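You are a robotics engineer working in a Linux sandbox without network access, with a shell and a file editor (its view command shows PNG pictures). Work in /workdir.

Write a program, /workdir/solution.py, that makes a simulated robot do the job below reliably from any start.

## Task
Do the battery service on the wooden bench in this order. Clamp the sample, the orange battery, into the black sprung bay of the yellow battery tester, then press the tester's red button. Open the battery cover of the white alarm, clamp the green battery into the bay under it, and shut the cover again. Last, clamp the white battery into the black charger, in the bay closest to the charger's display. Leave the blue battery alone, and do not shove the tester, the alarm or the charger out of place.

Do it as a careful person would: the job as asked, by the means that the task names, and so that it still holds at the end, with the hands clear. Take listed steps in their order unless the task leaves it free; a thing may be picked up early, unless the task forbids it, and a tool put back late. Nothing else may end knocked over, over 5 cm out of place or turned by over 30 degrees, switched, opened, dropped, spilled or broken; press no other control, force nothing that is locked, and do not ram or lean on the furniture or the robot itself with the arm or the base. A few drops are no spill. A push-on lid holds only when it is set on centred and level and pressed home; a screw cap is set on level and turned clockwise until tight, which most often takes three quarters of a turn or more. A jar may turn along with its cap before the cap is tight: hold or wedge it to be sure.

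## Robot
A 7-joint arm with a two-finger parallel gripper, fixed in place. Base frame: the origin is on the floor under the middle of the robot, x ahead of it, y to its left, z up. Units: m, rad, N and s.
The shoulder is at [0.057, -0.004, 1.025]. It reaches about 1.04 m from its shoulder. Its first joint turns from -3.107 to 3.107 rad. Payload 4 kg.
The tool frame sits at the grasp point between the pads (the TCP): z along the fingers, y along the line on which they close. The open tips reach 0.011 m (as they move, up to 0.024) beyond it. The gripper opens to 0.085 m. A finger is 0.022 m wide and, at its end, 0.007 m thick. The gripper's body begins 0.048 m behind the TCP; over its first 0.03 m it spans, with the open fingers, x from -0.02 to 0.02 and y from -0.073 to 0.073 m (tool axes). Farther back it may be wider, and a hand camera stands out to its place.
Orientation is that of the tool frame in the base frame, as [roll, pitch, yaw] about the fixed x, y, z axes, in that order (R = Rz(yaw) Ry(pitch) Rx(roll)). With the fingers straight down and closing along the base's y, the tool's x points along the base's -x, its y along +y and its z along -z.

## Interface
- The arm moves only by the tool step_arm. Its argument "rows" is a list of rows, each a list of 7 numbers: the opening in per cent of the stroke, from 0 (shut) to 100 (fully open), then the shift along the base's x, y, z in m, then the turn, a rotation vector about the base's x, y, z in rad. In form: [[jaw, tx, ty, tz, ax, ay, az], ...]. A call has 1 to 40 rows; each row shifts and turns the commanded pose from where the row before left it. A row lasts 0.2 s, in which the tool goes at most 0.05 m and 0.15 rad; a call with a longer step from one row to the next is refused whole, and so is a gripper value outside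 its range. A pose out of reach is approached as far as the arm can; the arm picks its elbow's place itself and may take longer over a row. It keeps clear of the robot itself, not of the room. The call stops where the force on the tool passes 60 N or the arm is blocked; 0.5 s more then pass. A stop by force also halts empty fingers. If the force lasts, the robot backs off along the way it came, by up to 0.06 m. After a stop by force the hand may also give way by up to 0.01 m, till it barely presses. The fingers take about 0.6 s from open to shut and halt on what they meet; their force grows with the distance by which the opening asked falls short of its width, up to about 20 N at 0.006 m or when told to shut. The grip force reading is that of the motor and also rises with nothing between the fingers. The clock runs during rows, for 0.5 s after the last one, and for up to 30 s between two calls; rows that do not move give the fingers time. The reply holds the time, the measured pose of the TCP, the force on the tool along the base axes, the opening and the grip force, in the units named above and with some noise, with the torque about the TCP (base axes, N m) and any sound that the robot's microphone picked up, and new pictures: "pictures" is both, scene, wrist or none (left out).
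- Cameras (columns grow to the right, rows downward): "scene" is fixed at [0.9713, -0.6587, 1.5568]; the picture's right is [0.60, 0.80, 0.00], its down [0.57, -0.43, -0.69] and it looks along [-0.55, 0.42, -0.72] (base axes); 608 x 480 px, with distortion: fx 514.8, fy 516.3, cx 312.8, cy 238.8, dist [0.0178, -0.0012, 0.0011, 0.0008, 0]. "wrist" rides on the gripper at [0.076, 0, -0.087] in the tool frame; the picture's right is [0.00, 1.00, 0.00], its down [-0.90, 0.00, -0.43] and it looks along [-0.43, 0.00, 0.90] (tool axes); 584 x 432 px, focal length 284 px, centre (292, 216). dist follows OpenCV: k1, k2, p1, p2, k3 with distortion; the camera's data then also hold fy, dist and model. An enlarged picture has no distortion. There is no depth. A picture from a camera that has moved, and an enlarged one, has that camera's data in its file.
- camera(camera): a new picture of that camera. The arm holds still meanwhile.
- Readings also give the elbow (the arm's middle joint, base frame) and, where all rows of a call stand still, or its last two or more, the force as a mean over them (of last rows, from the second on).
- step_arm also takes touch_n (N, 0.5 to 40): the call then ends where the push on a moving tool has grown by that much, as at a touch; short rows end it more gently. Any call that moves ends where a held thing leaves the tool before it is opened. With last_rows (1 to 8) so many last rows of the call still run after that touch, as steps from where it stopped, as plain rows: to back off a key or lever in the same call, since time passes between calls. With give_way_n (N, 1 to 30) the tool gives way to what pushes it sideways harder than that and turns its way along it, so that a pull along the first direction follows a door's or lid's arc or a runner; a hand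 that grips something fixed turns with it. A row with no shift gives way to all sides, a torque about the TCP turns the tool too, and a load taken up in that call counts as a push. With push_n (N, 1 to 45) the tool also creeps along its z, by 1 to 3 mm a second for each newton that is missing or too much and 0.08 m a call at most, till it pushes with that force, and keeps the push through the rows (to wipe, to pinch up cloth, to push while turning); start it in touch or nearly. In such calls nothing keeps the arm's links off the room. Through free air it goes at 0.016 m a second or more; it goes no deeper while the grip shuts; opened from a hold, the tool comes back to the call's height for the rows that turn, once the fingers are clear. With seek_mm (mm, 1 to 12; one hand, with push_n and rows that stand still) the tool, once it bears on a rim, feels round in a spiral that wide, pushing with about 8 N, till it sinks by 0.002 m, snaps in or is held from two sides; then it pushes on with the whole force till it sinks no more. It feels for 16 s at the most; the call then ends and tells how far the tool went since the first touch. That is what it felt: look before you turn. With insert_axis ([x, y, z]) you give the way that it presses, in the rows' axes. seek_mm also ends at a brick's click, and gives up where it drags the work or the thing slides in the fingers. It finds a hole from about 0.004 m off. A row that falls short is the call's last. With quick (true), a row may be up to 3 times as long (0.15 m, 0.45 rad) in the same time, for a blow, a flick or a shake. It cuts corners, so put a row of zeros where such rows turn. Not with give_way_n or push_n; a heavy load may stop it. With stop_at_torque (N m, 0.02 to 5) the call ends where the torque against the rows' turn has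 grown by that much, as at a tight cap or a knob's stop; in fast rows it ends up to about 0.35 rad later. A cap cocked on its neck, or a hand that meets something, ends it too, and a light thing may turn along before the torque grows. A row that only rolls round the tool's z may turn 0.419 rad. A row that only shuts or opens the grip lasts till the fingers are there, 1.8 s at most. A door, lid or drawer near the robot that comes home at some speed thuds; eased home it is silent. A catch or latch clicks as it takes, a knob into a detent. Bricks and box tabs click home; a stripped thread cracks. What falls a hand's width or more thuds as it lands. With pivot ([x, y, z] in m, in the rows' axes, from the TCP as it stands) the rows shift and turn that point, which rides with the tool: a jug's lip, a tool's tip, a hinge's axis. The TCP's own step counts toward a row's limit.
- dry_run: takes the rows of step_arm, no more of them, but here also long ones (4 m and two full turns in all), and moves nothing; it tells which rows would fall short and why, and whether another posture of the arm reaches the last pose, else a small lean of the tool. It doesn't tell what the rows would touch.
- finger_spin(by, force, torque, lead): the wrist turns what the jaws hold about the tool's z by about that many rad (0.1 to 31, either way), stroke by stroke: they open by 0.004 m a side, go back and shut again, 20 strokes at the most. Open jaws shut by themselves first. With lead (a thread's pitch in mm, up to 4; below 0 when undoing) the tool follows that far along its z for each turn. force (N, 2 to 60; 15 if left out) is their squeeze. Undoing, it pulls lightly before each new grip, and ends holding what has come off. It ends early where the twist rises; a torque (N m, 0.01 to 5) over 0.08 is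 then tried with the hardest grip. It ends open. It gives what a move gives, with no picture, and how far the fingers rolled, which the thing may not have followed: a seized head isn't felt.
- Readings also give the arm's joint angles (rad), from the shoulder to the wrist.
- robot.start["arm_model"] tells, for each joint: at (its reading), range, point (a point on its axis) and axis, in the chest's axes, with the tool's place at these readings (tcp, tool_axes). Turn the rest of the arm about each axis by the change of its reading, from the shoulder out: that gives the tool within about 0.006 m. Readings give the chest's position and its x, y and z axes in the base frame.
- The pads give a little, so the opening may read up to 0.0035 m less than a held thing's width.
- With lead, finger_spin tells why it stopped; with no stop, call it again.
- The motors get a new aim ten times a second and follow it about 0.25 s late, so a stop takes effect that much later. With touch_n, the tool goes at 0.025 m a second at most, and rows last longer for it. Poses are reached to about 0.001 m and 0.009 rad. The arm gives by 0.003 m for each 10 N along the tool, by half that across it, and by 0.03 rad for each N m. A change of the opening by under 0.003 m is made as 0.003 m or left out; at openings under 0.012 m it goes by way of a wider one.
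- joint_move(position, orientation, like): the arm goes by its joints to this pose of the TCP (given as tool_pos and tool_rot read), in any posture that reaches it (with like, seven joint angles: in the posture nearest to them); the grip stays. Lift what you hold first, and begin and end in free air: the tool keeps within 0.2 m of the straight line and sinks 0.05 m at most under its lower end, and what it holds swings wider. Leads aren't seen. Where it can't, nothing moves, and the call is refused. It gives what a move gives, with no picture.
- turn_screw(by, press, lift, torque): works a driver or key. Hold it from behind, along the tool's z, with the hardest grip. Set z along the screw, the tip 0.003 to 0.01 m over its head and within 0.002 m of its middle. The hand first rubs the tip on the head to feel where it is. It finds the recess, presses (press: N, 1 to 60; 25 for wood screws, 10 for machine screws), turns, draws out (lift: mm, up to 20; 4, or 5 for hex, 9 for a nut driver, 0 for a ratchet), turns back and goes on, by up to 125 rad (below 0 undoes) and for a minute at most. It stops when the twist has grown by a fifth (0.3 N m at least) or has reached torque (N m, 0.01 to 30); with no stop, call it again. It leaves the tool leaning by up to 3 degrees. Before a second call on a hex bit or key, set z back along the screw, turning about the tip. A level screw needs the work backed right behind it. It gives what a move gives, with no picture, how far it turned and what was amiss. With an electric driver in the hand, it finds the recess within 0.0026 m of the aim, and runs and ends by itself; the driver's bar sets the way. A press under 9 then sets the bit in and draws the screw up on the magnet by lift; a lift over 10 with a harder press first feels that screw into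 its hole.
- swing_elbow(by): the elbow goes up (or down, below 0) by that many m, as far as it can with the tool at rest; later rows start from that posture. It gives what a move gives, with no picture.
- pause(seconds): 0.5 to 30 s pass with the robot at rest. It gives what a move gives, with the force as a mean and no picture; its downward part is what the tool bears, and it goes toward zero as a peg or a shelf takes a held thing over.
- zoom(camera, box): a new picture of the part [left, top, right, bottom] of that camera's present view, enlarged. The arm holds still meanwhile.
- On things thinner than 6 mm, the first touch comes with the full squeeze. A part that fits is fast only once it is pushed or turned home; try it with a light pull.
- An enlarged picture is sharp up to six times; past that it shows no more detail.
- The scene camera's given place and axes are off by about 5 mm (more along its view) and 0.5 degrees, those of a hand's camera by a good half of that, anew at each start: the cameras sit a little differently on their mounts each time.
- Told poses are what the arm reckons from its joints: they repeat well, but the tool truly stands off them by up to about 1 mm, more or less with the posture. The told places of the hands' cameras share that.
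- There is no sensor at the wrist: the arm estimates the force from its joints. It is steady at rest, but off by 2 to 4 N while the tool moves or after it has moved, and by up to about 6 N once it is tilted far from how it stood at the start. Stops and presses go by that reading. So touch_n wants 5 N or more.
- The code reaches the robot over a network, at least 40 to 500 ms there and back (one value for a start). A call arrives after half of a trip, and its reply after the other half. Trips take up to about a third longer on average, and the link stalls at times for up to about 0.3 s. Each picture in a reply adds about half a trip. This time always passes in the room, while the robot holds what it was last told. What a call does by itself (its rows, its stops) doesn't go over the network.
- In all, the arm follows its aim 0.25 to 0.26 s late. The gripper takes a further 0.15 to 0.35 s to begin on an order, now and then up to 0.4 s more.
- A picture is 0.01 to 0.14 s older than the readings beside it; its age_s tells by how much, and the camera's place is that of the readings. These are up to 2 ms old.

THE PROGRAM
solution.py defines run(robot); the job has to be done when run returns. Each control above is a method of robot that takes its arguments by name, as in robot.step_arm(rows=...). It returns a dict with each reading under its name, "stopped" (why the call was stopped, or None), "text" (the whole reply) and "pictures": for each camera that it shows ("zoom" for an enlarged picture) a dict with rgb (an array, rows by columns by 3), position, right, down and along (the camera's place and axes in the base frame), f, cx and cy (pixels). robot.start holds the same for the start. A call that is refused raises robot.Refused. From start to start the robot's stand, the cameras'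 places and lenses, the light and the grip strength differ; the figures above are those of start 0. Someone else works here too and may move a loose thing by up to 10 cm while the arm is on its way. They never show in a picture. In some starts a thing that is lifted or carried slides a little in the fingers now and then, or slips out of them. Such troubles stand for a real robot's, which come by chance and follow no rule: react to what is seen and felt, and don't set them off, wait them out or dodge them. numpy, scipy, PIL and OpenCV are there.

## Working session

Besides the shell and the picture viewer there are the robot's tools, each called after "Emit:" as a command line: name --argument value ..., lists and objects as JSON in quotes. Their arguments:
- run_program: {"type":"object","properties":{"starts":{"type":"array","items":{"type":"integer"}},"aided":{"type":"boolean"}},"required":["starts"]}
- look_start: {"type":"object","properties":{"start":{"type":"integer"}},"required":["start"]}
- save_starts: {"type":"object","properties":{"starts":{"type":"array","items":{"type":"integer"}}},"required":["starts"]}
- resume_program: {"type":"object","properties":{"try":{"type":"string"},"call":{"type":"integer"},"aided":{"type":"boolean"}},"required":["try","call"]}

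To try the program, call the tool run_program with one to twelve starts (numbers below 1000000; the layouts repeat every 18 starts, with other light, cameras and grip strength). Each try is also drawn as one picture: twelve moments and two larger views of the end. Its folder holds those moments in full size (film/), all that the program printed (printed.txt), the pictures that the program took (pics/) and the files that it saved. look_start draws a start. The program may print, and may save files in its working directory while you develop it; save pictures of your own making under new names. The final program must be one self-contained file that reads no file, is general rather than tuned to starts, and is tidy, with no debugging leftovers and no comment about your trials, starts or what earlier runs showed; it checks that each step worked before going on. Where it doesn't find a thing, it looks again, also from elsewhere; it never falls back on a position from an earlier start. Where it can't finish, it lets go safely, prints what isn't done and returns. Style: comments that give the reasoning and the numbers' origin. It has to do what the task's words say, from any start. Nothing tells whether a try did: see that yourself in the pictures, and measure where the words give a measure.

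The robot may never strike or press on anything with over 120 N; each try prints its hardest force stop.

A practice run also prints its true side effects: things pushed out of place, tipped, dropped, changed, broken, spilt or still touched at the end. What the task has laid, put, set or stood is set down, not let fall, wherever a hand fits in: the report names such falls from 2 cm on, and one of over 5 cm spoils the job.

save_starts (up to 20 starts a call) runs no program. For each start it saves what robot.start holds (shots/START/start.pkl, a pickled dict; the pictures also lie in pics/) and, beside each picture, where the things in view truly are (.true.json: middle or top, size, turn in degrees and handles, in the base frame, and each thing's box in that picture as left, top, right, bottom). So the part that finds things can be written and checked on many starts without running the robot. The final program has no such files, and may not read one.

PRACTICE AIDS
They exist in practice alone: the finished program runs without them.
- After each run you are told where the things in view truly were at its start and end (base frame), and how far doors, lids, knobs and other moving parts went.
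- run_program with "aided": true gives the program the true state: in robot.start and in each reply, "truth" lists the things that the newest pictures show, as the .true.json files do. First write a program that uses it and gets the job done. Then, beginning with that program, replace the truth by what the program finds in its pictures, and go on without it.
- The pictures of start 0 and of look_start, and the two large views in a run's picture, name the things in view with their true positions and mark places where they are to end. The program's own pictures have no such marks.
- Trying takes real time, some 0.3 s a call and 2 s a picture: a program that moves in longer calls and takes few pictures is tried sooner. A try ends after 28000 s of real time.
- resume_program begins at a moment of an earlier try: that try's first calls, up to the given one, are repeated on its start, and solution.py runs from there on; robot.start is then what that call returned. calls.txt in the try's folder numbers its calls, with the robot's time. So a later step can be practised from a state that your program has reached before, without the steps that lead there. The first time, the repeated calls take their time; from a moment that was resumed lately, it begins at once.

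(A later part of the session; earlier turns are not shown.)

```bash
cd /workdir && sed -n 420,820p solution.py
```

```text
def cover_angle(picture, alarm):
    """The opening angle at which the cover's outline lies best on the picture's edges."""
    def support(angle):
        pose = cover_pose(alarm, angle)
        edges = COVER_OUTSIDE if eye_of(picture, pose)[2] > 4 else COVER_INSIDE
        targets, _, found = nearest_edges(picture, pose, edges, 1.5)
        pixels, scale = picture.project(transform(pose, edges.points))
        found &= picture.shows(transform(pose, edges.points))
        return np.mean(found * np.exp(-(np.linalg.norm(targets - pixels, axis=1) / scale) ** 2))

    return max(range(-2, 110), key=support)


def cell_on_top(picture, cell, top, radius):
    """The pose and share of a cell that lies, at any slant, within `radius` of the point `top` on a
    device. Its surroundings are unknown, so many starts are tried, also from a template without rim."""
    starts = [pose for thing in (cell, Cell(cell.name, cell.colour, rim=0)) for first in range(0, 360, 20)
              for _, pose in search(thing, picture, top[2], top, radius, (first, first + 10))]
    fits = [fit(picture, start, cell.edges(eye_of(picture, start), ANY), (3, 3, 6, 0, 10, 8), (4, 3, 2, 1, 0.7))
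            for start in starts]
    # A display looks like a white cell that hovers 30 mm or more over it.
    return best((pose, share) for pose, share in fits if pose[2, 3] < top[2] + 23 and cell.has_label(picture, pose))


def mount_from(sightings):
    """The hand camera's mounting error and the true place of a point, from sightings
    (picture, point as measured in it) of that one point from several sides."""
    local = [transform(inverse(picture.pose), point) for picture, point in sightings]

    def misses(guess):
        mount, errors = offset(guess[:6]), [guess[:3] / 3.0, guess[3:6] / 0.3]  # the stated mounting error
        for (picture, _), seen in zip(sightings, local):
            # Across the line of sight a sighting is good to 0.3 mm; its depth, judged by size,
            # to 1 mm at a distance of 200 mm.
            point = transform(inverse(picture.told @ mount), guess[6:])
            errors += [(point[:2] * seen[2] / point[2] - seen[:2]) / 0.3, [(point[2] - seen[2]) / (seen[2] / 200) ** 2]]
        return np.concatenate(errors)

    solved = least_squares(misses, np.r_[np.zeros(6), sightings[-1][1]], loss="soft_l1").x
    return offset(solved[:6]), solved[6:]


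# ------------------------------------------------------------------------------ the arm

class Arm:
    """Moves the fingertips. Their frame is the tool frame, shifted to the ends of the fingers."""

    TO_TIPS = shift(0, 0, 24.5)   # nearly shut, the fingers end this far beyond the TCP
    STROKE = 85.0
    WRIST = 334.0                 # from the tips back to the wrist joint, by the arm model
    NEAREST, FARTHEST = 280.0, 720.0  # wrist to shoulder, inside the limits of the elbow

    def __init__(self, robot):
        self.robot = robot
        self.slipped = None  # the tips' pose at which a thing left them since they last opened or shut
        self.note(robot.start)
        self.asked = min(self.opening, self.STROKE)
        self.shoulder = 1000 * np.add(robot.start["chest position"], robot.start["arm_model"]["point"][1])

    def note(self, reply):
        tool = shift(*np.multiply(reply["tool_pos"], 1000))
        tool[:3, :3] = Rotation.from_euler("xyz", reply["tool_rot"]).as_matrix()
        self.tips = tool @ self.TO_TIPS
        self.opening = 1000 * reply["gripper_width"]
        self.clicked = "click" in reply["text"]
        self.short = "out of reach" in reply["text"]
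        self.flipped = reply["joint angles"][5] < -0.6  # the wrist is bent the other way than in the plain posture
        return reply

    def carrying(self):
        """Whether the fingers, told to shut, have stopped on something as thick as a cell."""
        return self.asked == 0 and abs(self.opening - 2 * Cell.RADIUS) < 3.5

    def bearing(self, pose):
        """Direction from the shoulder to a pose."""
        x, y, _ = place(pose) - self.shoulder
        return np.degrees(np.arctan2(y, x))

    def stretch(self, pose):
        return np.linalg.norm(transform(pose, (0, 0, -self.WRIST)) - self.shoulder)

    def lean(self, pose, about=None, axis=None):
        """The pose, turned no more than the arm's reach needs about a level axis through `about`."""
        about = place(pose) if about is None else about
        if axis is None:
            axis = turn(z=self.bearing(pose))[:3, 1]
        options = (shift(*about) @ turn(*(sign * angle * axis)) @ shift(*-about) @ pose
                   for angle in range(41) for sign in (1, -1))
        return next((p for p in options if self.NEAREST <= self.stretch(p) <= self.FARTHEST), pose)

    def follow(self, poses, pace=30.0, touch=None, resumes=10):
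        """Goes through the poses in straight lines, `pace` mm to a row at most. With `touch` it
        stops once the push has grown by so many N. Tells whether it got to the end."""
        rows, legs, last = [], [], self.tips
        for leg, pose in enumerate(poses):
            spin = Rotation.from_matrix(pose[:3, :3] @ last[:3, :3].T).as_rotvec()
            way = place(pose @ inverse(self.TO_TIPS)) - place(last @ inverse(self.TO_TIPS))
            count = int(max(1, np.ceil(np.linalg.norm(way) / pace), np.ceil(np.linalg.norm(spin) / 0.12)))
            rows += [[100 * self.asked / self.STROKE, *(way / count / 1000), *(spin / count)]] * count
            legs += [leg] * count
            last = pose
        options = {} if touch is None else {"touch_n": touch}
        for first in range(0, len(rows), 40):
            reply = self.note(self.robot.step_arm(rows=np.array(rows[first:first + 40]).tolist(), **options))
            lost = re.search(r"(?:row (\d+): )?the held thing left", reply["text"])
            if lost and self.asked > 0 and resumes:  # nothing was carried: both fingers only leaned on it
                row = min(first + int(lost[1] or 40), len(rows)) - 1
                return self.follow(poses[legs[row]:], pace, touch, resumes - 1)
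            if lost:
                self.slipped = self.tips
            if reply["stopped"] or self.short:
                return False
        return True

    def go(self, pose, **options):
        return self.follow([pose], **options)

    def rise(self, height, **options):
        return self.go(shift(0, 0, height) @ self.tips, **options)

    def settle(self, pose):
        """Friction in the joints leaves up to 1 mm after a move; this takes most of it out."""
        for _ in range(3):
            if not self.go(pose, touch=8.0):
                return False
            if np.linalg.norm(place(pose) - place(self.tips)) < 0.35:
                break
        return True

    def grip(self, opening):
        self.asked, self.slipped = opening, None
        self.note(self.robot.step_arm(rows=[[100 * opening / self.STROKE, 0, 0, 0, 0, 0, 0]]))

    def arc(self, goal, clear):
        """Goes to a pose on an arc round the shoulder, with the tips at least at the height `clear`.
        The hand turns so that its camera never passes the side towards the shoulder,
        where the last joint has its stop."""
        start, end = (shift(0, 0, max(0, clear - pose[2, 3])) @ pose for pose in (self.tips, goal))
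        outward = [wrap(heading(pose) - self.bearing(pose)) for pose in (start, end)]
        swing = wrap(self.bearing(end) - self.bearing(start))
        spin = swing + outward[1] - outward[0]
        tilt = Rotation.from_matrix((end @ inverse(turn(z=spin) @ start))[:3, :3]).as_rotvec(degrees=True)
        count = int(max(np.linalg.norm(place(end) - place(start)) / 25, (abs(spin) + np.linalg.norm(tilt)) / 6) + 1)
        arms = [transform(turn(z=-self.bearing(pose)), place(pose) - self.shoulder) for pose in (start, end)]
        path = []
        for part in np.linspace(0, 1, count + 1):
            pose = turn(*(part * tilt)) @ turn(z=part * spin) @ start
            pose[:3, 3] = self.shoulder + transform(turn(z=self.bearing(start) + part * swing),
                                                    arms[0] + part * (arms[1] - arms[0]))
            path.append(self.lean(pose))
        self.follow(path + [goal], pace=15 if self.carrying() else 30)

    def unwind(self):
        """Takes the plain posture, elbow up and wrist untwisted. A move by the joints sweeps wide,
        so it is made above the shoulder's height, to the first place that they find a way to."""
        height = max(self.tips[2, 3] - self.shoulder[2], 100)
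        self.go(self.lean(shift(0, 0, self.shoulder[2] + height - self.tips[2, 3]) @ self.tips))
        for bearing, radius in product((0, -25, 25, -50), (380, 450)):
            tool = shift(*self.shoulder) @ turn(z=bearing) @ shift(radius, 0, height) @ DOWN @ inverse(self.TO_TIPS)
            try:
                self.note(self.robot.joint_move(
                    position=(place(tool) / 1000).tolist(),
                    orientation=Rotation.from_matrix(tool[:3, :3]).as_euler("xyz").tolist(),
                    like=[float(np.radians(bearing)), 0.2, 0.0, 1.4, 0.0, 1.4, 0.0]))
                return
            except self.robot.Refused:
                continue

    def travel(self, goal, clear):
        """Like `arc`. The arm picks its own posture and can wind itself up against its joints' stops;
        it then sets out anew from the plain posture."""
        self.arc(goal, clear)
        if self.short or self.flipped:
            self.unwind()
            self.arc(goal, clear)


# ------------------------------------------------------------------------------ finding things

class Eyes:
    """Keeps track of the bench's height and of where things were last seen."""

    LIKENESS, SHARE = 0.45, 0.65  # of the template and the outline; look-alikes stay under one of these

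    def __init__(self, robot, arm):
        self.robot, self.arm = robot, arm
        self.wide = Picture(robot.camera(camera="wrist")["pictures"]["wrist"])
        self.camera = inverse(arm.tips) @ self.wide.told  # the camera on the hand, as told
        self.mount = np.eye(4)
        self.bench = None
        self.seen = {}

    def develop(self, data, hand=True):
        """The told places of camera and tool disagree by a millimetre or two that does not turn with
        the hand. The arm is steered by the tool's readings, so the camera is placed from those."""
        picture = Picture(data)
        picture.told[:3, 3] += place(self.arm.tips) - place(picture.told @ inverse(self.camera))
        picture.pose = picture.told @ self.mount
        picture.hand = (self.arm.tips, self.arm.opening) if hand else None
        return picture

    def picture(self):
        return self.develop(self.robot.camera(camera="wrist")["pictures"]["wrist"])

    def zoom(self, point, span, hand=True):
        """An enlarged picture that shows at least `span` mm round a point."""
        self.wide.pose = self.arm.tips @ self.camera @ self.mount
        pixel, scale = self.wide.project(point)
        size = np.array(self.wide.rgb.shape[1::-1], float)
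        half = size / 2 * np.clip(span * scale / size.min(), 1 / 6, 1)
        pixel = np.clip(pixel, half, size - half)
        reply = self.robot.zoom(camera="wrist", box=np.r_[pixel - half, pixel + half].tolist())
        return self.develop(reply["pictures"]["zoom"], hand)

    def identify(self, thing, picture, guess, radius=25.0, rise=0.0):
        """The thing's exact pose if the picture shows it near `guess`, else None.
        `rise` is how far its height may differ from that of the guess."""
        bench = guess[2, 3] - thing.height
        found = search(thing, picture, bench, transform(guess, thing.middle), radius)
        starts = [guess] + [pose for likeness, pose in found if likeness >= self.LIKENESS]
        if isinstance(thing, Cell):  # its outline also fits the wrong way round
            starts += [pose @ turn(z=180) for pose in starts]
        fits = [fit(picture, pose, thing.edges(eye_of(picture, pose)), (3, 3, rise, 0, 0, 5)) for pose in starts]
        pose, share = best((p, share) for p, share in fits if isinstance(thing, Device) or thing.has_label(picture, p))
        return pose if share >= self.SHARE else None

    def measure(self, thing, guess):
        pose = self.identify(thing, self.zoom(transform(guess, thing.middle), thing.size + 25), guess)
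        if pose is not None:
            self.seen[thing] = pose
        return pose

    def expect(self, thing, pose):
        """Makes the next search for a thing begin on the bench under this pose."""
        self.seen[thing] = shift(*pose[:2, 3], self.bench + thing.height) @ turn(z=heading(pose))

    def scan(self, thing, picture):
        """Looks for a thing anywhere in a wide picture just taken, and checks the likeliest
        places in enlarged ones."""
        height = picture.pose[2, 3] - self.bench
        centre = transform(picture.pose, (0, 0, height))
        for likeness, guess in search(thing, picture, self.bench, centre, 1.3 * height, count=3):
            if likeness >= self.LIKENESS and self.measure(thing, guess) is not None:
                return True
        return False

    def lookouts(self, interest):
        """Goes through poses high over the near and the far part of the arm's reach, each time
        to the one left that looks nearest to the point that `interest()` gives."""
        views = []
        for bearing in (0, -30, 30, -60, 60):
            ahead = shift(*self.arm.shoulder) @ turn(z=bearing)
            for radius, pitch, gaze in ((380, 25, 420), (470, 45, 650)):
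                views.append((transform(ahead, (gaze, 0, 0)), ahead @ shift(radius, 0, 120) @ DOWN @ turn(y=pitch)))
        while views:
            _, pose = views.pop(np.argmin([np.linalg.norm((gaze - interest())[:2]) for gaze, _ in views]))
            self.arm.travel(pose, pose[2, 3])
            yield self.picture()

    def find_bench(self):
        """Finds the tester, whose size in the picture tells the height of the bench."""
        for picture in self.lookouts(lambda: self.arm.shoulder + (420, 0, 0)):
            guesses = []
            for distance in np.geomspace(250, 750, 12):
                centre = transform(picture.pose, (0, 0, distance))
                guesses += search(TESTER, picture, picture.pose[2, 3] - distance, centre, 1.2 * distance,
                                  range(0, 360, 12))
            likeness, guess = max(guesses, key=lambda result: result[0])
            if likeness < self.LIKENESS:
                continue
            picture = self.zoom(transform(guess, TESTER.middle), TESTER.size + 50)
            sight = transform(guess, TESTER.middle) - place(picture.pose)
            for factor in (0, 0.03, -0.03, 0.06, -0.06):
                pose = self.identify(TESTER, picture, shift(*(factor * sight)) @ guess, rise=15)
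                if pose is not None:
                    self.seen[TESTER], self.bench = pose, pose[2, 3] - TESTER.height
                    return picture, transform(pose, TESTER.middle)
        raise Trouble("the tester was not found")

    def calibrate(self):
        """The camera sits some 3 mm off its told place, and a bay leaves a cell 1.3 mm of play.
        Looks at the tester from several sides and finds the mounting that makes the looks agree."""
        for _ in range(3):
            self.mount = np.eye(4)
            sightings = [self.find_bench()]
            tester = self.seen[TESTER]
            middle = transform(tester, TESTER.middle)
            for aside, pitch in ((0, 25), (-90, 0), (0, 0), (90, 0)):
                self.arm.travel(self.viewpoint(middle, self.arm.bearing(tester) + aside, 75, pitch), self.bench + 70)
                picture = self.zoom(middle, TESTER.size + 25)
                pose = self.identify(TESTER, picture, tester, rise=10)
                if pose is None:
                    break
                sightings.append((picture, transform(pose, TESTER.middle)))
            else:
                self.mount, middle = mount_from(sightings)
                spread = [np.linalg.norm(transform(p.told @ self.mount @ inverse(p.told), point) - middle)
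                          for p, point in sightings[1:]]
                if max(spread) < 2.5:  # else the tester was moved meanwhile
                    self.seen[TESTER] = shift(*(middle - transform(tester, TESTER.middle))) @ tester
                    self.bench = self.seen[TESTER][2, 3] - TESTER.height
                    return
        raise Trouble("the looks at the tester do not agree")

    def level(self, rise):
        """Takes over a felt correction of the bench's height. Pictures hardly tell that from the
        camera's height on the hand, so the two were misjudged together."""
        self.bench += rise
        self.seen = {thing: shift(0, 0, rise) @ pose for thing, pose in self.seen.items()}
        self.mount = inverse(self.camera) @ shift(0, 0, -rise) @ self.camera @ self.mount

    def viewpoint(self, point, direction, gap, pitch=0.0):
        """Tips `gap` mm over a point and 40 mm short of it, so that the fingers hide nothing."""
        pose = shift(*point) @ turn(z=direction) @ DOWN @ turn(y=pitch) @ shift(-40, 0, -gap)
        return self.arm.lean(pose, about=point)

    def survey(self, things):
        """Looks from one lookout after another until all these things have been seen: first where
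        they were lost, or else round the things that are known."""
        lost = [self.seen.pop(thing) for thing in things if thing in self.seen]
        for picture in self.lookouts(lambda: np.mean([place(p) for p in lost or self.seen.values()], axis=0)):
            things = [thing for thing in things if not self.scan(thing, picture)]
            if not things:
                return
        raise Trouble("not found: " + ", ".join(thing.name for thing in things))

    def find(self, thing, gap, clear, aside=0.0, point=None):
        """Goes to look at a thing from close by, along its x axis turned by `aside`, and gives its
        pose. It may have been moved, so the hand follows until it stands where it was expected.
        Glare can wash out a display; a second look is taken at another angle."""
        if thing not in self.seen:
            self.survey([thing])
        misses = 0
        for _ in range(10):
            guess = self.seen[thing]
            pitch = (0, 14, -12)[misses % 3]
            self.arm.travel(self.viewpoint(transform(guess, point or thing.middle), heading(guess) + aside,
                                           gap + abs(pitch), pitch), clear)
            pose = self.measure(thing, guess)
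            if pose is None:
                misses += 1
                if not self.scan(thing, self.picture()) and misses % 3 == 0:
                    self.survey([thing])
            elif alike(pose, guess):
                return pose
        raise Trouble(f"the {thing.name} is never where it was just seen")

    def on_top(self, cell, device, clear):
        """The pose of a cell that lies loose on a device, or None. A look tells its height only to
        about 5 mm, so a second one is taken along the cell, where that does not shift it sideways."""
        top = transform(self.seen[device], device.middle)
        view, sighted = shift(*top) @ turn(z=heading(self.seen[device])), False
        for _ in range(3):
            self.arm.travel(self.viewpoint(place(view), heading(view), 60), clear)
            pose, share = cell_on_top(self.zoom(top, device.size + 10), cell, top, device.size / 2)
            if share < self.SHARE:
                view = view @ turn(z=60)
            elif sighted:
                return pose
            else:
                view, sighted = pose, True
        return view if sighted else None


# ------------------------------------------------------------------------------ the job

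class Service:
    """The steps of the job. Each looks at or feels its result, and starts over if that is wrong."""

    # A cell in the tips' frame. It is held 10 mm towards its minus end, slanted, and with the tips
    # only 4 mm under its axis, so that they stay over a bay's walls while the plus end goes down.
    GRIP = shift(0, 0, -4) @ DOWN @ turn(y=8) @ shift(10, 0, 0)
    # A cell in a bay's frame: laid in with its minus end on top of the spring, caught on the spring's
    # knee on the way down, and pressed home.
    LAID, CAUGHT, SEATED = shift(0, 0, 12.8) @ turn(y=11), shift(0, 0, 9.3) @ turn(y=4), shift(0, 0, Cell.RADIUS)
    # Where pressing tips stop, against their place on a seated cell. The pads give up to 2 mm;
    # a caught cell holds them over 1 mm up; any lower than this, and they have slid off it.
    SLID, PROUD = -3.5, 0.8
    # Heights of the tips over the bench in travel; a held cell hangs 8 mm lower. The tab of the
    # alarm's cover stands 43 mm high when that is shut, and 82 mm when it is open.
    LOW, HIGH = 55.0, 95.0
    FORCES = (14, 26, 40)  # N; the last is what the stiffest catch or switch may take
    TRIES = 8

    def __init__(self, robot):
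        self.arm = Arm(robot)
        self.eyes = Eyes(robot, self.arm)
        self.open_alarm = None  # the alarm's pose while its cover stands open
        self.taken_from = None  # the tips' pose at which the last cell was lifted off the bench

    def prepare(self):
        self.arm.unwind()
        self.eyes.calibrate()
        self.eyes.survey([ALARM, CHARGER, ORANGE_CELL, GREEN_CELL, WHITE_CELL])

    def clearance(self, goal):
        """How high to travel to a pose: low, so that a cell that slips out does not fall far,
        unless the open cover may be in the way."""
        if self.open_alarm is not None:
            to_alarm = inverse(self.open_alarm)
            way = np.linspace(place(to_alarm @ self.arm.tips), place(to_alarm @ goal), 30)
```

```bash
cd /workdir && sed -n 820,1180p solution.py
```

```text
            way = np.linspace(place(to_alarm @ self.arm.tips), place(to_alarm @ goal), 30)
            if np.any((abs(way[:, 0]) < 130) & (way[:, 1] > 12) & (way[:, 1] < 120)):
                return self.eyes.bench + self.HIGH
        return self.eyes.bench + self.LOW

    # -------------------------------------------------------------------------- cells

    def kept(self, cell):
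        """Whether the cell is still held. If it has slipped out, it will be looked for where it fell."""
        if not self.arm.carrying() and self.arm.slipped is not None:
            self.eyes.expect(cell, self.arm.slipped)
        return self.arm.carrying()

    def grasp(self, cell, tips):
        """Lowers the open fingers round a cell until they touch what it lies on, and takes it.
        Gives how much higher than at `tips` it lay, or None if the cell is not held."""
        arm = self.arm
        arm.settle(tips @ shift(0, 0, -16))  # along the fingers, so that a leaning hand passes the cell too
        arm.go(tips @ shift(0, 0, -2), touch=6)
        arm.go(shift(0, 0, -14) @ tips, pace=1, touch=6)
        rise = arm.tips[2, 3] - tips[2, 3] + 1.7  # the grip leaves 1.7 mm of air under the fingers
        if rise < 4.5:  # else a finger has landed on top of something
            arm.settle(shift(0, 0, rise) @ tips)
            arm.grip(0)
        arm.rise(40)
        return rise if self.kept(cell) else None

    def pick(self, cell):
        """Takes a cell off the bench, after a last look from just above in case it was moved.
        That look goes by the outline alone, since the fingers then shade the label."""
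        arm, eyes = self.arm, self.eyes
        pose = eyes.find(cell, 45, eyes.bench + self.HIGH)
        arm.grip(22)
        arm.go(shift(0, 0, 18) @ pose @ inverse(self.GRIP), touch=8)
        picture = eyes.zoom(place(pose), cell.size + 25, hand=False)
        edges = cell.edges(eye_of(picture, pose))
        pose, share = best(fit(picture, pose @ shift(x, 0, 0), edges, (3, 3, 0, 0, 0, 5)) for x in (0, 4, -4, 8, -8))
        if share < eyes.SHARE:
            return False
        self.taken_from = pose @ inverse(self.GRIP)
        rise = self.grasp(cell, self.taken_from)
        if rise is not None:
            eyes.level(rise)
        return rise is not None

    def put_back(self):
        """Sets the held cell down where it was taken from."""
        arm = self.arm
        arm.travel(shift(0, 0, 30) @ self.taken_from, self.clearance(self.taken_from))
        arm.rise(-45, pace=1.5, touch=6)
        arm.grip(22)
        arm.rise(40)

    def retrieve(self, cell, device, along):
        """Takes a cell that lies loose on a device back to the bench, gripping it `along` mm further
        towards its plus end than usual. Tells whether the device is rid of it."""
        arm, eyes = self.arm, self.eyes
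        pose = eyes.on_top(cell, device, eyes.bench + self.HIGH)
        if pose is None:
            return True
        bay_axis = shift(*place(pose)) @ turn(z=heading(eyes.seen[device]))
        tips = self.rolled(pose @ shift(along, 0, 0) @ inverse(self.GRIP), bay_axis, device)
        arm.grip(18.5)  # any wider, and the fingers would pass outside a bay's walls
        arm.go(shift(0, 0, 30) @ tips, touch=8)
        if self.grasp(cell, tips) is None:
            return False
        self.put_back()
        eyes.expect(cell, self.taken_from)
        return True

    def in_hand(self, cell):
        """The held cell's pose in the tips' frame, or None if it no longer sits as it was taken.
        The pads leave it free to slide along its axis; only its plus half shows past them."""
        guess = self.arm.tips @ self.GRIP
        picture = self.eyes.zoom(place(guess), 75, hand=False)
        edges = cell.edges(eye_of(picture, guess), ANY, flanks_from=6)
        pose, share = best(fit(picture, guess @ shift(x, 0, 0), edges, (3, 0, 0, 0, 0, 0), (2, 1, 0.7))
                           for x in range(-9, 10, 3))
        return inverse(self.arm.tips) @ pose if share >= 0.55 else None

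    def rolled(self, tips, cell_pose, device):
        """Rolls the tips' pose about the cell's axis: away from the alarm's open cover, and as far
        as the arm's reach needs."""
        if device is ALARM:
            tips = cell_pose @ turn(x=6) @ inverse(cell_pose) @ tips
        up = shift(0, 0, 22)
        return inverse(up) @ self.arm.lean(up @ tips, place(up @ cell_pose), cell_pose[:3, 0])

    def lay(self, cell, device):
        """Lays the held cell into the bay: plus end down on the floor and forward against its
        contact, which leaves the minus end just inside the end wall, on top of the spring."""
        arm, eyes = self.arm, self.eyes
        bay = eyes.find(device, 30, self.clearance(eyes.seen[device]))
        if not arm.carrying():
            return
        grip = self.in_hand(cell)
        if grip is None:
            self.put_back()
            return

        def slanted(nub, tilt, skew=0.0):
            """The tips' pose that holds the cell's plus end at x = `nub`, just over the floor."""
            pose = bay @ shift(nub, 0, 7.5) @ turn(z=skew) @ turn(y=tilt) @ shift(-Cell.LENGTH / 2, 0, 0)
            return self.rolled(pose @ inverse(grip), pose, device)

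        def over_walls(tips):
            """Whether the fingers' ends clear the side walls, 8 mm high and 10 mm off the middle."""
            x, y = np.meshgrid((-10, 10), np.r_[np.linspace(-14, -7, 15), np.linspace(7, 14, 15)])
            ends = transform(inverse(bay) @ tips, np.stack([x, y, 0 * x], -1))
            return ends[abs(ends[..., 1]) < 10.5][:, 2].min() > 8.8

        tilt = next((t for t in range(13, 22) if over_walls(slanted(26, t))), 22)
        # Let go, the minus end falls to 11 degrees. In a leaning hand it slides down the lower finger
        # for about 0.7 of that way, towards the far wall; the aim is turned against that.
        _, sideways, up = (inverse(bay) @ slanted(26, tilt))[:3, 2]
        skew = 0.7 * (tilt - 11) * sideways / -up
        entry = slanted(22.5, max(tilt, 16), skew)
        arm.go(shift(0, 0, 22) @ entry)
        arm.settle(shift(0, 0, 9) @ entry)
        arm.go(entry, pace=1.5, touch=6)
        early = max(0, arm.tips[2, 3] - entry[2, 3])
        if not arm.carrying() or early > 4:  # it has met something other than the bay's floor
            arm.rise(35, pace=6)
            return
        # The contact is at x = 25.3; the last millimetre makes sure that the cell gets there.
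        path = slanted(25.5, max(tilt, 16), skew), slanted(26.5, tilt, skew)
        arm.follow([shift(0, 0, early) @ pose for pose in path], pace=1)
        arm.grip(17.5)
        eyes.expect(cell, bay)
        arm.go(arm.tips @ shift(0, 0, -30), pace=6)

    def in_bay(self, cell, device, expected):
        """The bay's pose, and the cell's pose in it or None if it is not to be seen there."""
        eyes = self.eyes
        needed = 0.5 if expected is self.SEATED else eyes.SHARE  # down in the bay, walls hide part of its outline
        for aside in (0, 25, -25):
            bay = eyes.find(device, 45, eyes.bench + self.LOW, aside)
            picture = eyes.zoom(transform(bay, (0, 0, 10)), 70)
            for lie in (expected, self.CAUGHT):
                edges = cell.edges(eye_of(picture, bay @ lie), ANY)
                pose, share = best(fit(picture, bay @ shift(x, 0, 0) @ lie, edges, (2, 2, 0, 0, 0, 3), (2, 1.2, 0.7))
                                   for x in (0, -3, -6))
                if share >= needed and cell.has_label(picture, pose):
                    return bay, inverse(bay) @ pose
        return bay, None

    @staticmethod
    def lies_true(lie):
        """Between the walls of the bay. Further back the cell rests on the end wall, where no push seats it."""
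        return lie is not None and lie[0, 3] > -1.0 and abs(lie[1, 3]) < 2.8 and abs(heading(lie)) < 4.5

    def press_on(self, tips):
        """Presses firmly on the cell, and gives how far above this pose the tips then stop."""
        arm = self.arm
        arm.settle(shift(0, 0, 13) @ tips)
        arm.rise(-35, pace=1, touch=18)
        height = arm.tips[2, 3] - tips[2, 3]
        if height < self.SLID:  # the fingers may be round the cell; they must not draw it out
            gap = arm.asked
            arm.grip(18)
            arm.rise(13 - height, pace=5)
            arm.grip(gap)
        else:
            arm.rise(13 - height, pace=5)
        return height

    def press_in(self, bay, device):
        """Presses the cell down past the spring until both its halves lie on the floor."""
        arm = self.arm
        halves = [self.rolled(centre @ shift(0, 0, 6.8) @ DOWN, centre, device)
                  for centre in (bay @ shift(x, 0, Cell.RADIUS) for x in (-9, 9))]
        # A narrow gap between the fingers cradles the cell. A leaning hand needs more of it to get
        # its push over the cell's axis; in an upright one the cell would pry a wide gap open.
        arm.grip(3 + np.degrees(np.arccos(min(1, -halves[0][2, 2]))) / 6)
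        arm.go(shift(0, 0, 24) @ halves[0])
        for depth in (5, 10, 15, None):  # the arm gives, so each mm aimed too deep pushes with 2 to 3 N
            for tips in halves:
                height = self.press_on(tips)
                if not self.SLID < height < self.PROUD:
                    break
            if height < self.PROUD or depth is None:
                break
            # The cell's rim can lock on the knee of the spring, where no straight push moves it.
            # Rocking from side to side on the way down slides it off.
            path = [shift(*(2 * (-1) ** i * bay[:3, 1])) @ shift(0, 0, z) @ tips
                    for i, z in enumerate(np.arange(5, -depth - 1, -2.5))]
            if not arm.follow([shift(0, 0, 7) @ tips, *path, shift(0, 0, -depth) @ tips, shift(0, 0, 13) @ tips],
                              pace=1.5, touch=40):
                arm.rise(12, pace=5)
        arm.rise(20)
        return self.SLID < height < self.PROUD

    def seat(self, cell, device):
        """Presses the laid cell home. Tells whether it was felt to lie on the floor, and seen there."""
        bay, lie = self.in_bay(cell, device, self.LAID)
        for _ in range(3):
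            if not self.lies_true(lie):
                break
            seated = self.press_in(bay, device)
            bay, lie = self.in_bay(cell, device, self.SEATED if seated else self.LAID)
            if seated and lie is not None:
                return True
        return False

    def fit_cell(self, cell, device):
        """Brings a cell to its bay and seats it. If it ends up askew on the device, it is taken off
        and brought again; a finger may land on a wall beside it, so each try grips another place."""
        arm, eyes = self.arm, self.eyes
        on_device = False
        for attempt in range(self.TRIES):
            if not on_device and (arm.carrying() or self.pick(cell)):
                self.lay(cell, device)
                home = eyes.seen[device]
                on_device = not self.kept(cell) and np.linalg.norm(place(eyes.seen[cell]) - place(home)) < device.size
            if on_device:
                if self.seat(cell, device):
                    return
                if not alike(eyes.seen[device], home, 20):  # more tries would shove it out of place
                    break
                on_device = not self.retrieve(cell, device, (0, 12, -6)[attempt % 3])
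        raise Trouble(f"the {cell.name} could not be seated in the {device.name}")

    # -------------------------------------------------------------------------- the button

    def press_button(self):
        """Presses harder and harder, without lifting in between, until the button clicks."""
        arm, eyes = self.arm, self.eyes
        for _ in range(3):
            tips = arm.lean(eyes.find(TESTER, 45, eyes.bench + self.LOW) @ shift(*TESTER_BUTTON[:3]) @ DOWN)
            arm.grip(0)
            arm.go(shift(0, 0, 25) @ tips)
            arm.settle(shift(0, 0, 4) @ tips)
            for force in self.FORCES:
                arm.rise(-25, pace=1, touch=force)
                clicked = arm.clicked
                if clicked:
                    break
            arm.rise(40, pace=8)
            if clicked or arm.clicked:
                return
        raise Trouble("the red button did not click")

    # -------------------------------------------------------------------------- the cover

    def look_at_cover(self):
        """The alarm's pose and the cover's angle. That reads up to 5 degrees low; wide open is 105."""
        eyes = self.eyes
        alarm = eyes.find(ALARM, 60, eyes.bench + self.HIGH, aside=90, point=(0, 5, 35))
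        angle = cover_angle(eyes.zoom(transform(alarm, (0, 10, 35)), 125), alarm)
        self.open_alarm = alarm if angle > 3 else None
        return alarm, angle

    def at_cover(self, alarm, angle, point, pitch, corner):
        """Tips facing the hinge, with their upper (+1) or lower (-1) corner on a point of the cover."""
        point = transform(cover_pose(alarm, angle), point)
        pose = shift(*point) @ turn(z=heading(alarm) + 90) @ DOWN @ turn(y=pitch) @ shift(-11 * corner, 0, 0)
        return self.arm.lean(pose, point, alarm[:3, 0])

    def lift_cover(self, alarm, angle):
        """Pinches the tab on the cover's edge and turns with it about the hinge, out of the catch.
        The hand goes from 50 degrees of pitch to upright; any further and its camera would lead."""
        arm = self.arm
        start = 0 if angle < 3 else angle + 3
        # The tab gives about 3 mm in the pads on the way; a path drawn in by that leaves the alarm in place.
        path = [self.at_cover(alarm @ shift(0, -3 * (a - start) / 50, 0), a, (0, -46.7, 6), 50 - a, -1)
                for a in np.linspace(start, 50, 21)]
        arm.grip(36)
        arm.go(shift(0, 0, 35) @ path[0])
        arm.settle(shift(0, 0, 12) @ path[0])
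        if arm.go(path[0], touch=6) or np.linalg.norm(place(arm.tips) - place(path[0])) < 3:
            arm.grip(0)
            if arm.opening > 5:  # the tab is between the fingers
                arm.follow(path[1:])
            arm.grip(36)
        arm.rise(25)

    def push_cover(self, alarm, angle):
        """Reaches under the half-open cover with shut fingers and pushes it back to its stop."""
        arm = self.arm
        path = [self.at_cover(alarm, a, (0, -43, 0), 50, 1) for a in np.linspace(max(32, angle - 6), 106, 15)]
        arm.grip(0)
        arm.follow([shift(0, 0, 35) @ path[0] @ shift(0, 0, -35), path[0] @ shift(0, 0, -35)])
        arm.follow(path, touch=8)
        arm.go(arm.tips @ shift(0, 0, -40))

    def open_cover(self):
        for _ in range(self.TRIES):
            alarm, angle = self.look_at_cover()
            if angle >= 95:
                return
            if angle < 36:  # too little room under it for the fingers
                self.lift_cover(alarm, angle)
            else:
                self.push_cover(alarm, angle)
        raise Trouble("the cover does not open")

    def swing_cover(self, alarm):
        """Draws the cover forward from behind and down, the fingers to either side of its tab."""
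        arm = self.arm
        path = [self.at_cover(alarm, a, (0, -52, 4), 10, -1) @ shift(0, 0, 9) for a in range(115, 79, -5)]
        path += [self.at_cover(alarm, a, (0, -43, 4), 10, -1) for a in range(75, 9, -5)]
        arm.grip(36)
        arm.go(shift(0, 0, 25) @ path[0])
        arm.follow(path, touch=8)
        arm.rise(30)

    def latch_cover(self, alarm):
        """Presses on the tab until the catch clicks, or until the hardest push finds it home."""
        arm = self.arm
        tips = self.at_cover(alarm, 0, (0, -46.7, 13), 0, 0)
        arm.grip(0)
        arm.go(shift(0, 0, 30) @ tips)
        for force in self.FORCES:
            arm.rise(-60, pace=1.5, touch=force)
            if arm.clicked:
                break
        latched = arm.clicked or abs(arm.tips[2, 3] - tips[2, 3]) < 1.5
        arm.rise(30, pace=8)
        return latched

    def shut_cover(self):
        latched = False
        for _ in range(self.TRIES):
            alarm, angle = self.look_at_cover()
            if latched and angle < 3:
                return
            if angle > 22:
                self.swing_cover(alarm)
            else:
                latched = self.latch_cover(alarm)
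        raise Trouble("the cover does not shut")

    def withdraw(self):
        """Sets down whatever is still held and takes the hand up, clear of everything."""
        if self.arm.carrying() and self.taken_from is not None:
            self.put_back()
        if self.eyes.bench is not None:
            self.arm.go(self.arm.lean(shift(0, 0, max(0, self.eyes.bench + 160 - self.arm.tips[2, 3])) @ self.arm.tips))
        self.arm.grip(Arm.STROKE)


def run(robot):
    service = Service(robot)
    steps = [
        ("find the things on the bench", service.prepare),
        ("clamp the orange battery into the tester", lambda: service.fit_cell(ORANGE_CELL, TESTER)),
        ("press the tester's red button", service.press_button),
        ("open the alarm's battery cover", service.open_cover),
        ("clamp the green battery into the alarm", lambda: service.fit_cell(GREEN_CELL, ALARM)),
        ("shut the alarm's battery cover", service.shut_cover),
        ("clamp the white battery into the charger", lambda: service.fit_cell(WHITE_CELL, CHARGER)),
    ]
    try:
        while steps:
            steps[0][1]()
            steps.pop(0)
        print("The battery service is done.")
    except (Trouble, robot.Refused) as trouble:
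        print(f"Stopped, because {trouble}. Not done: " + "; ".join(text for text, _ in steps) + ".")
    service.withdraw()
```

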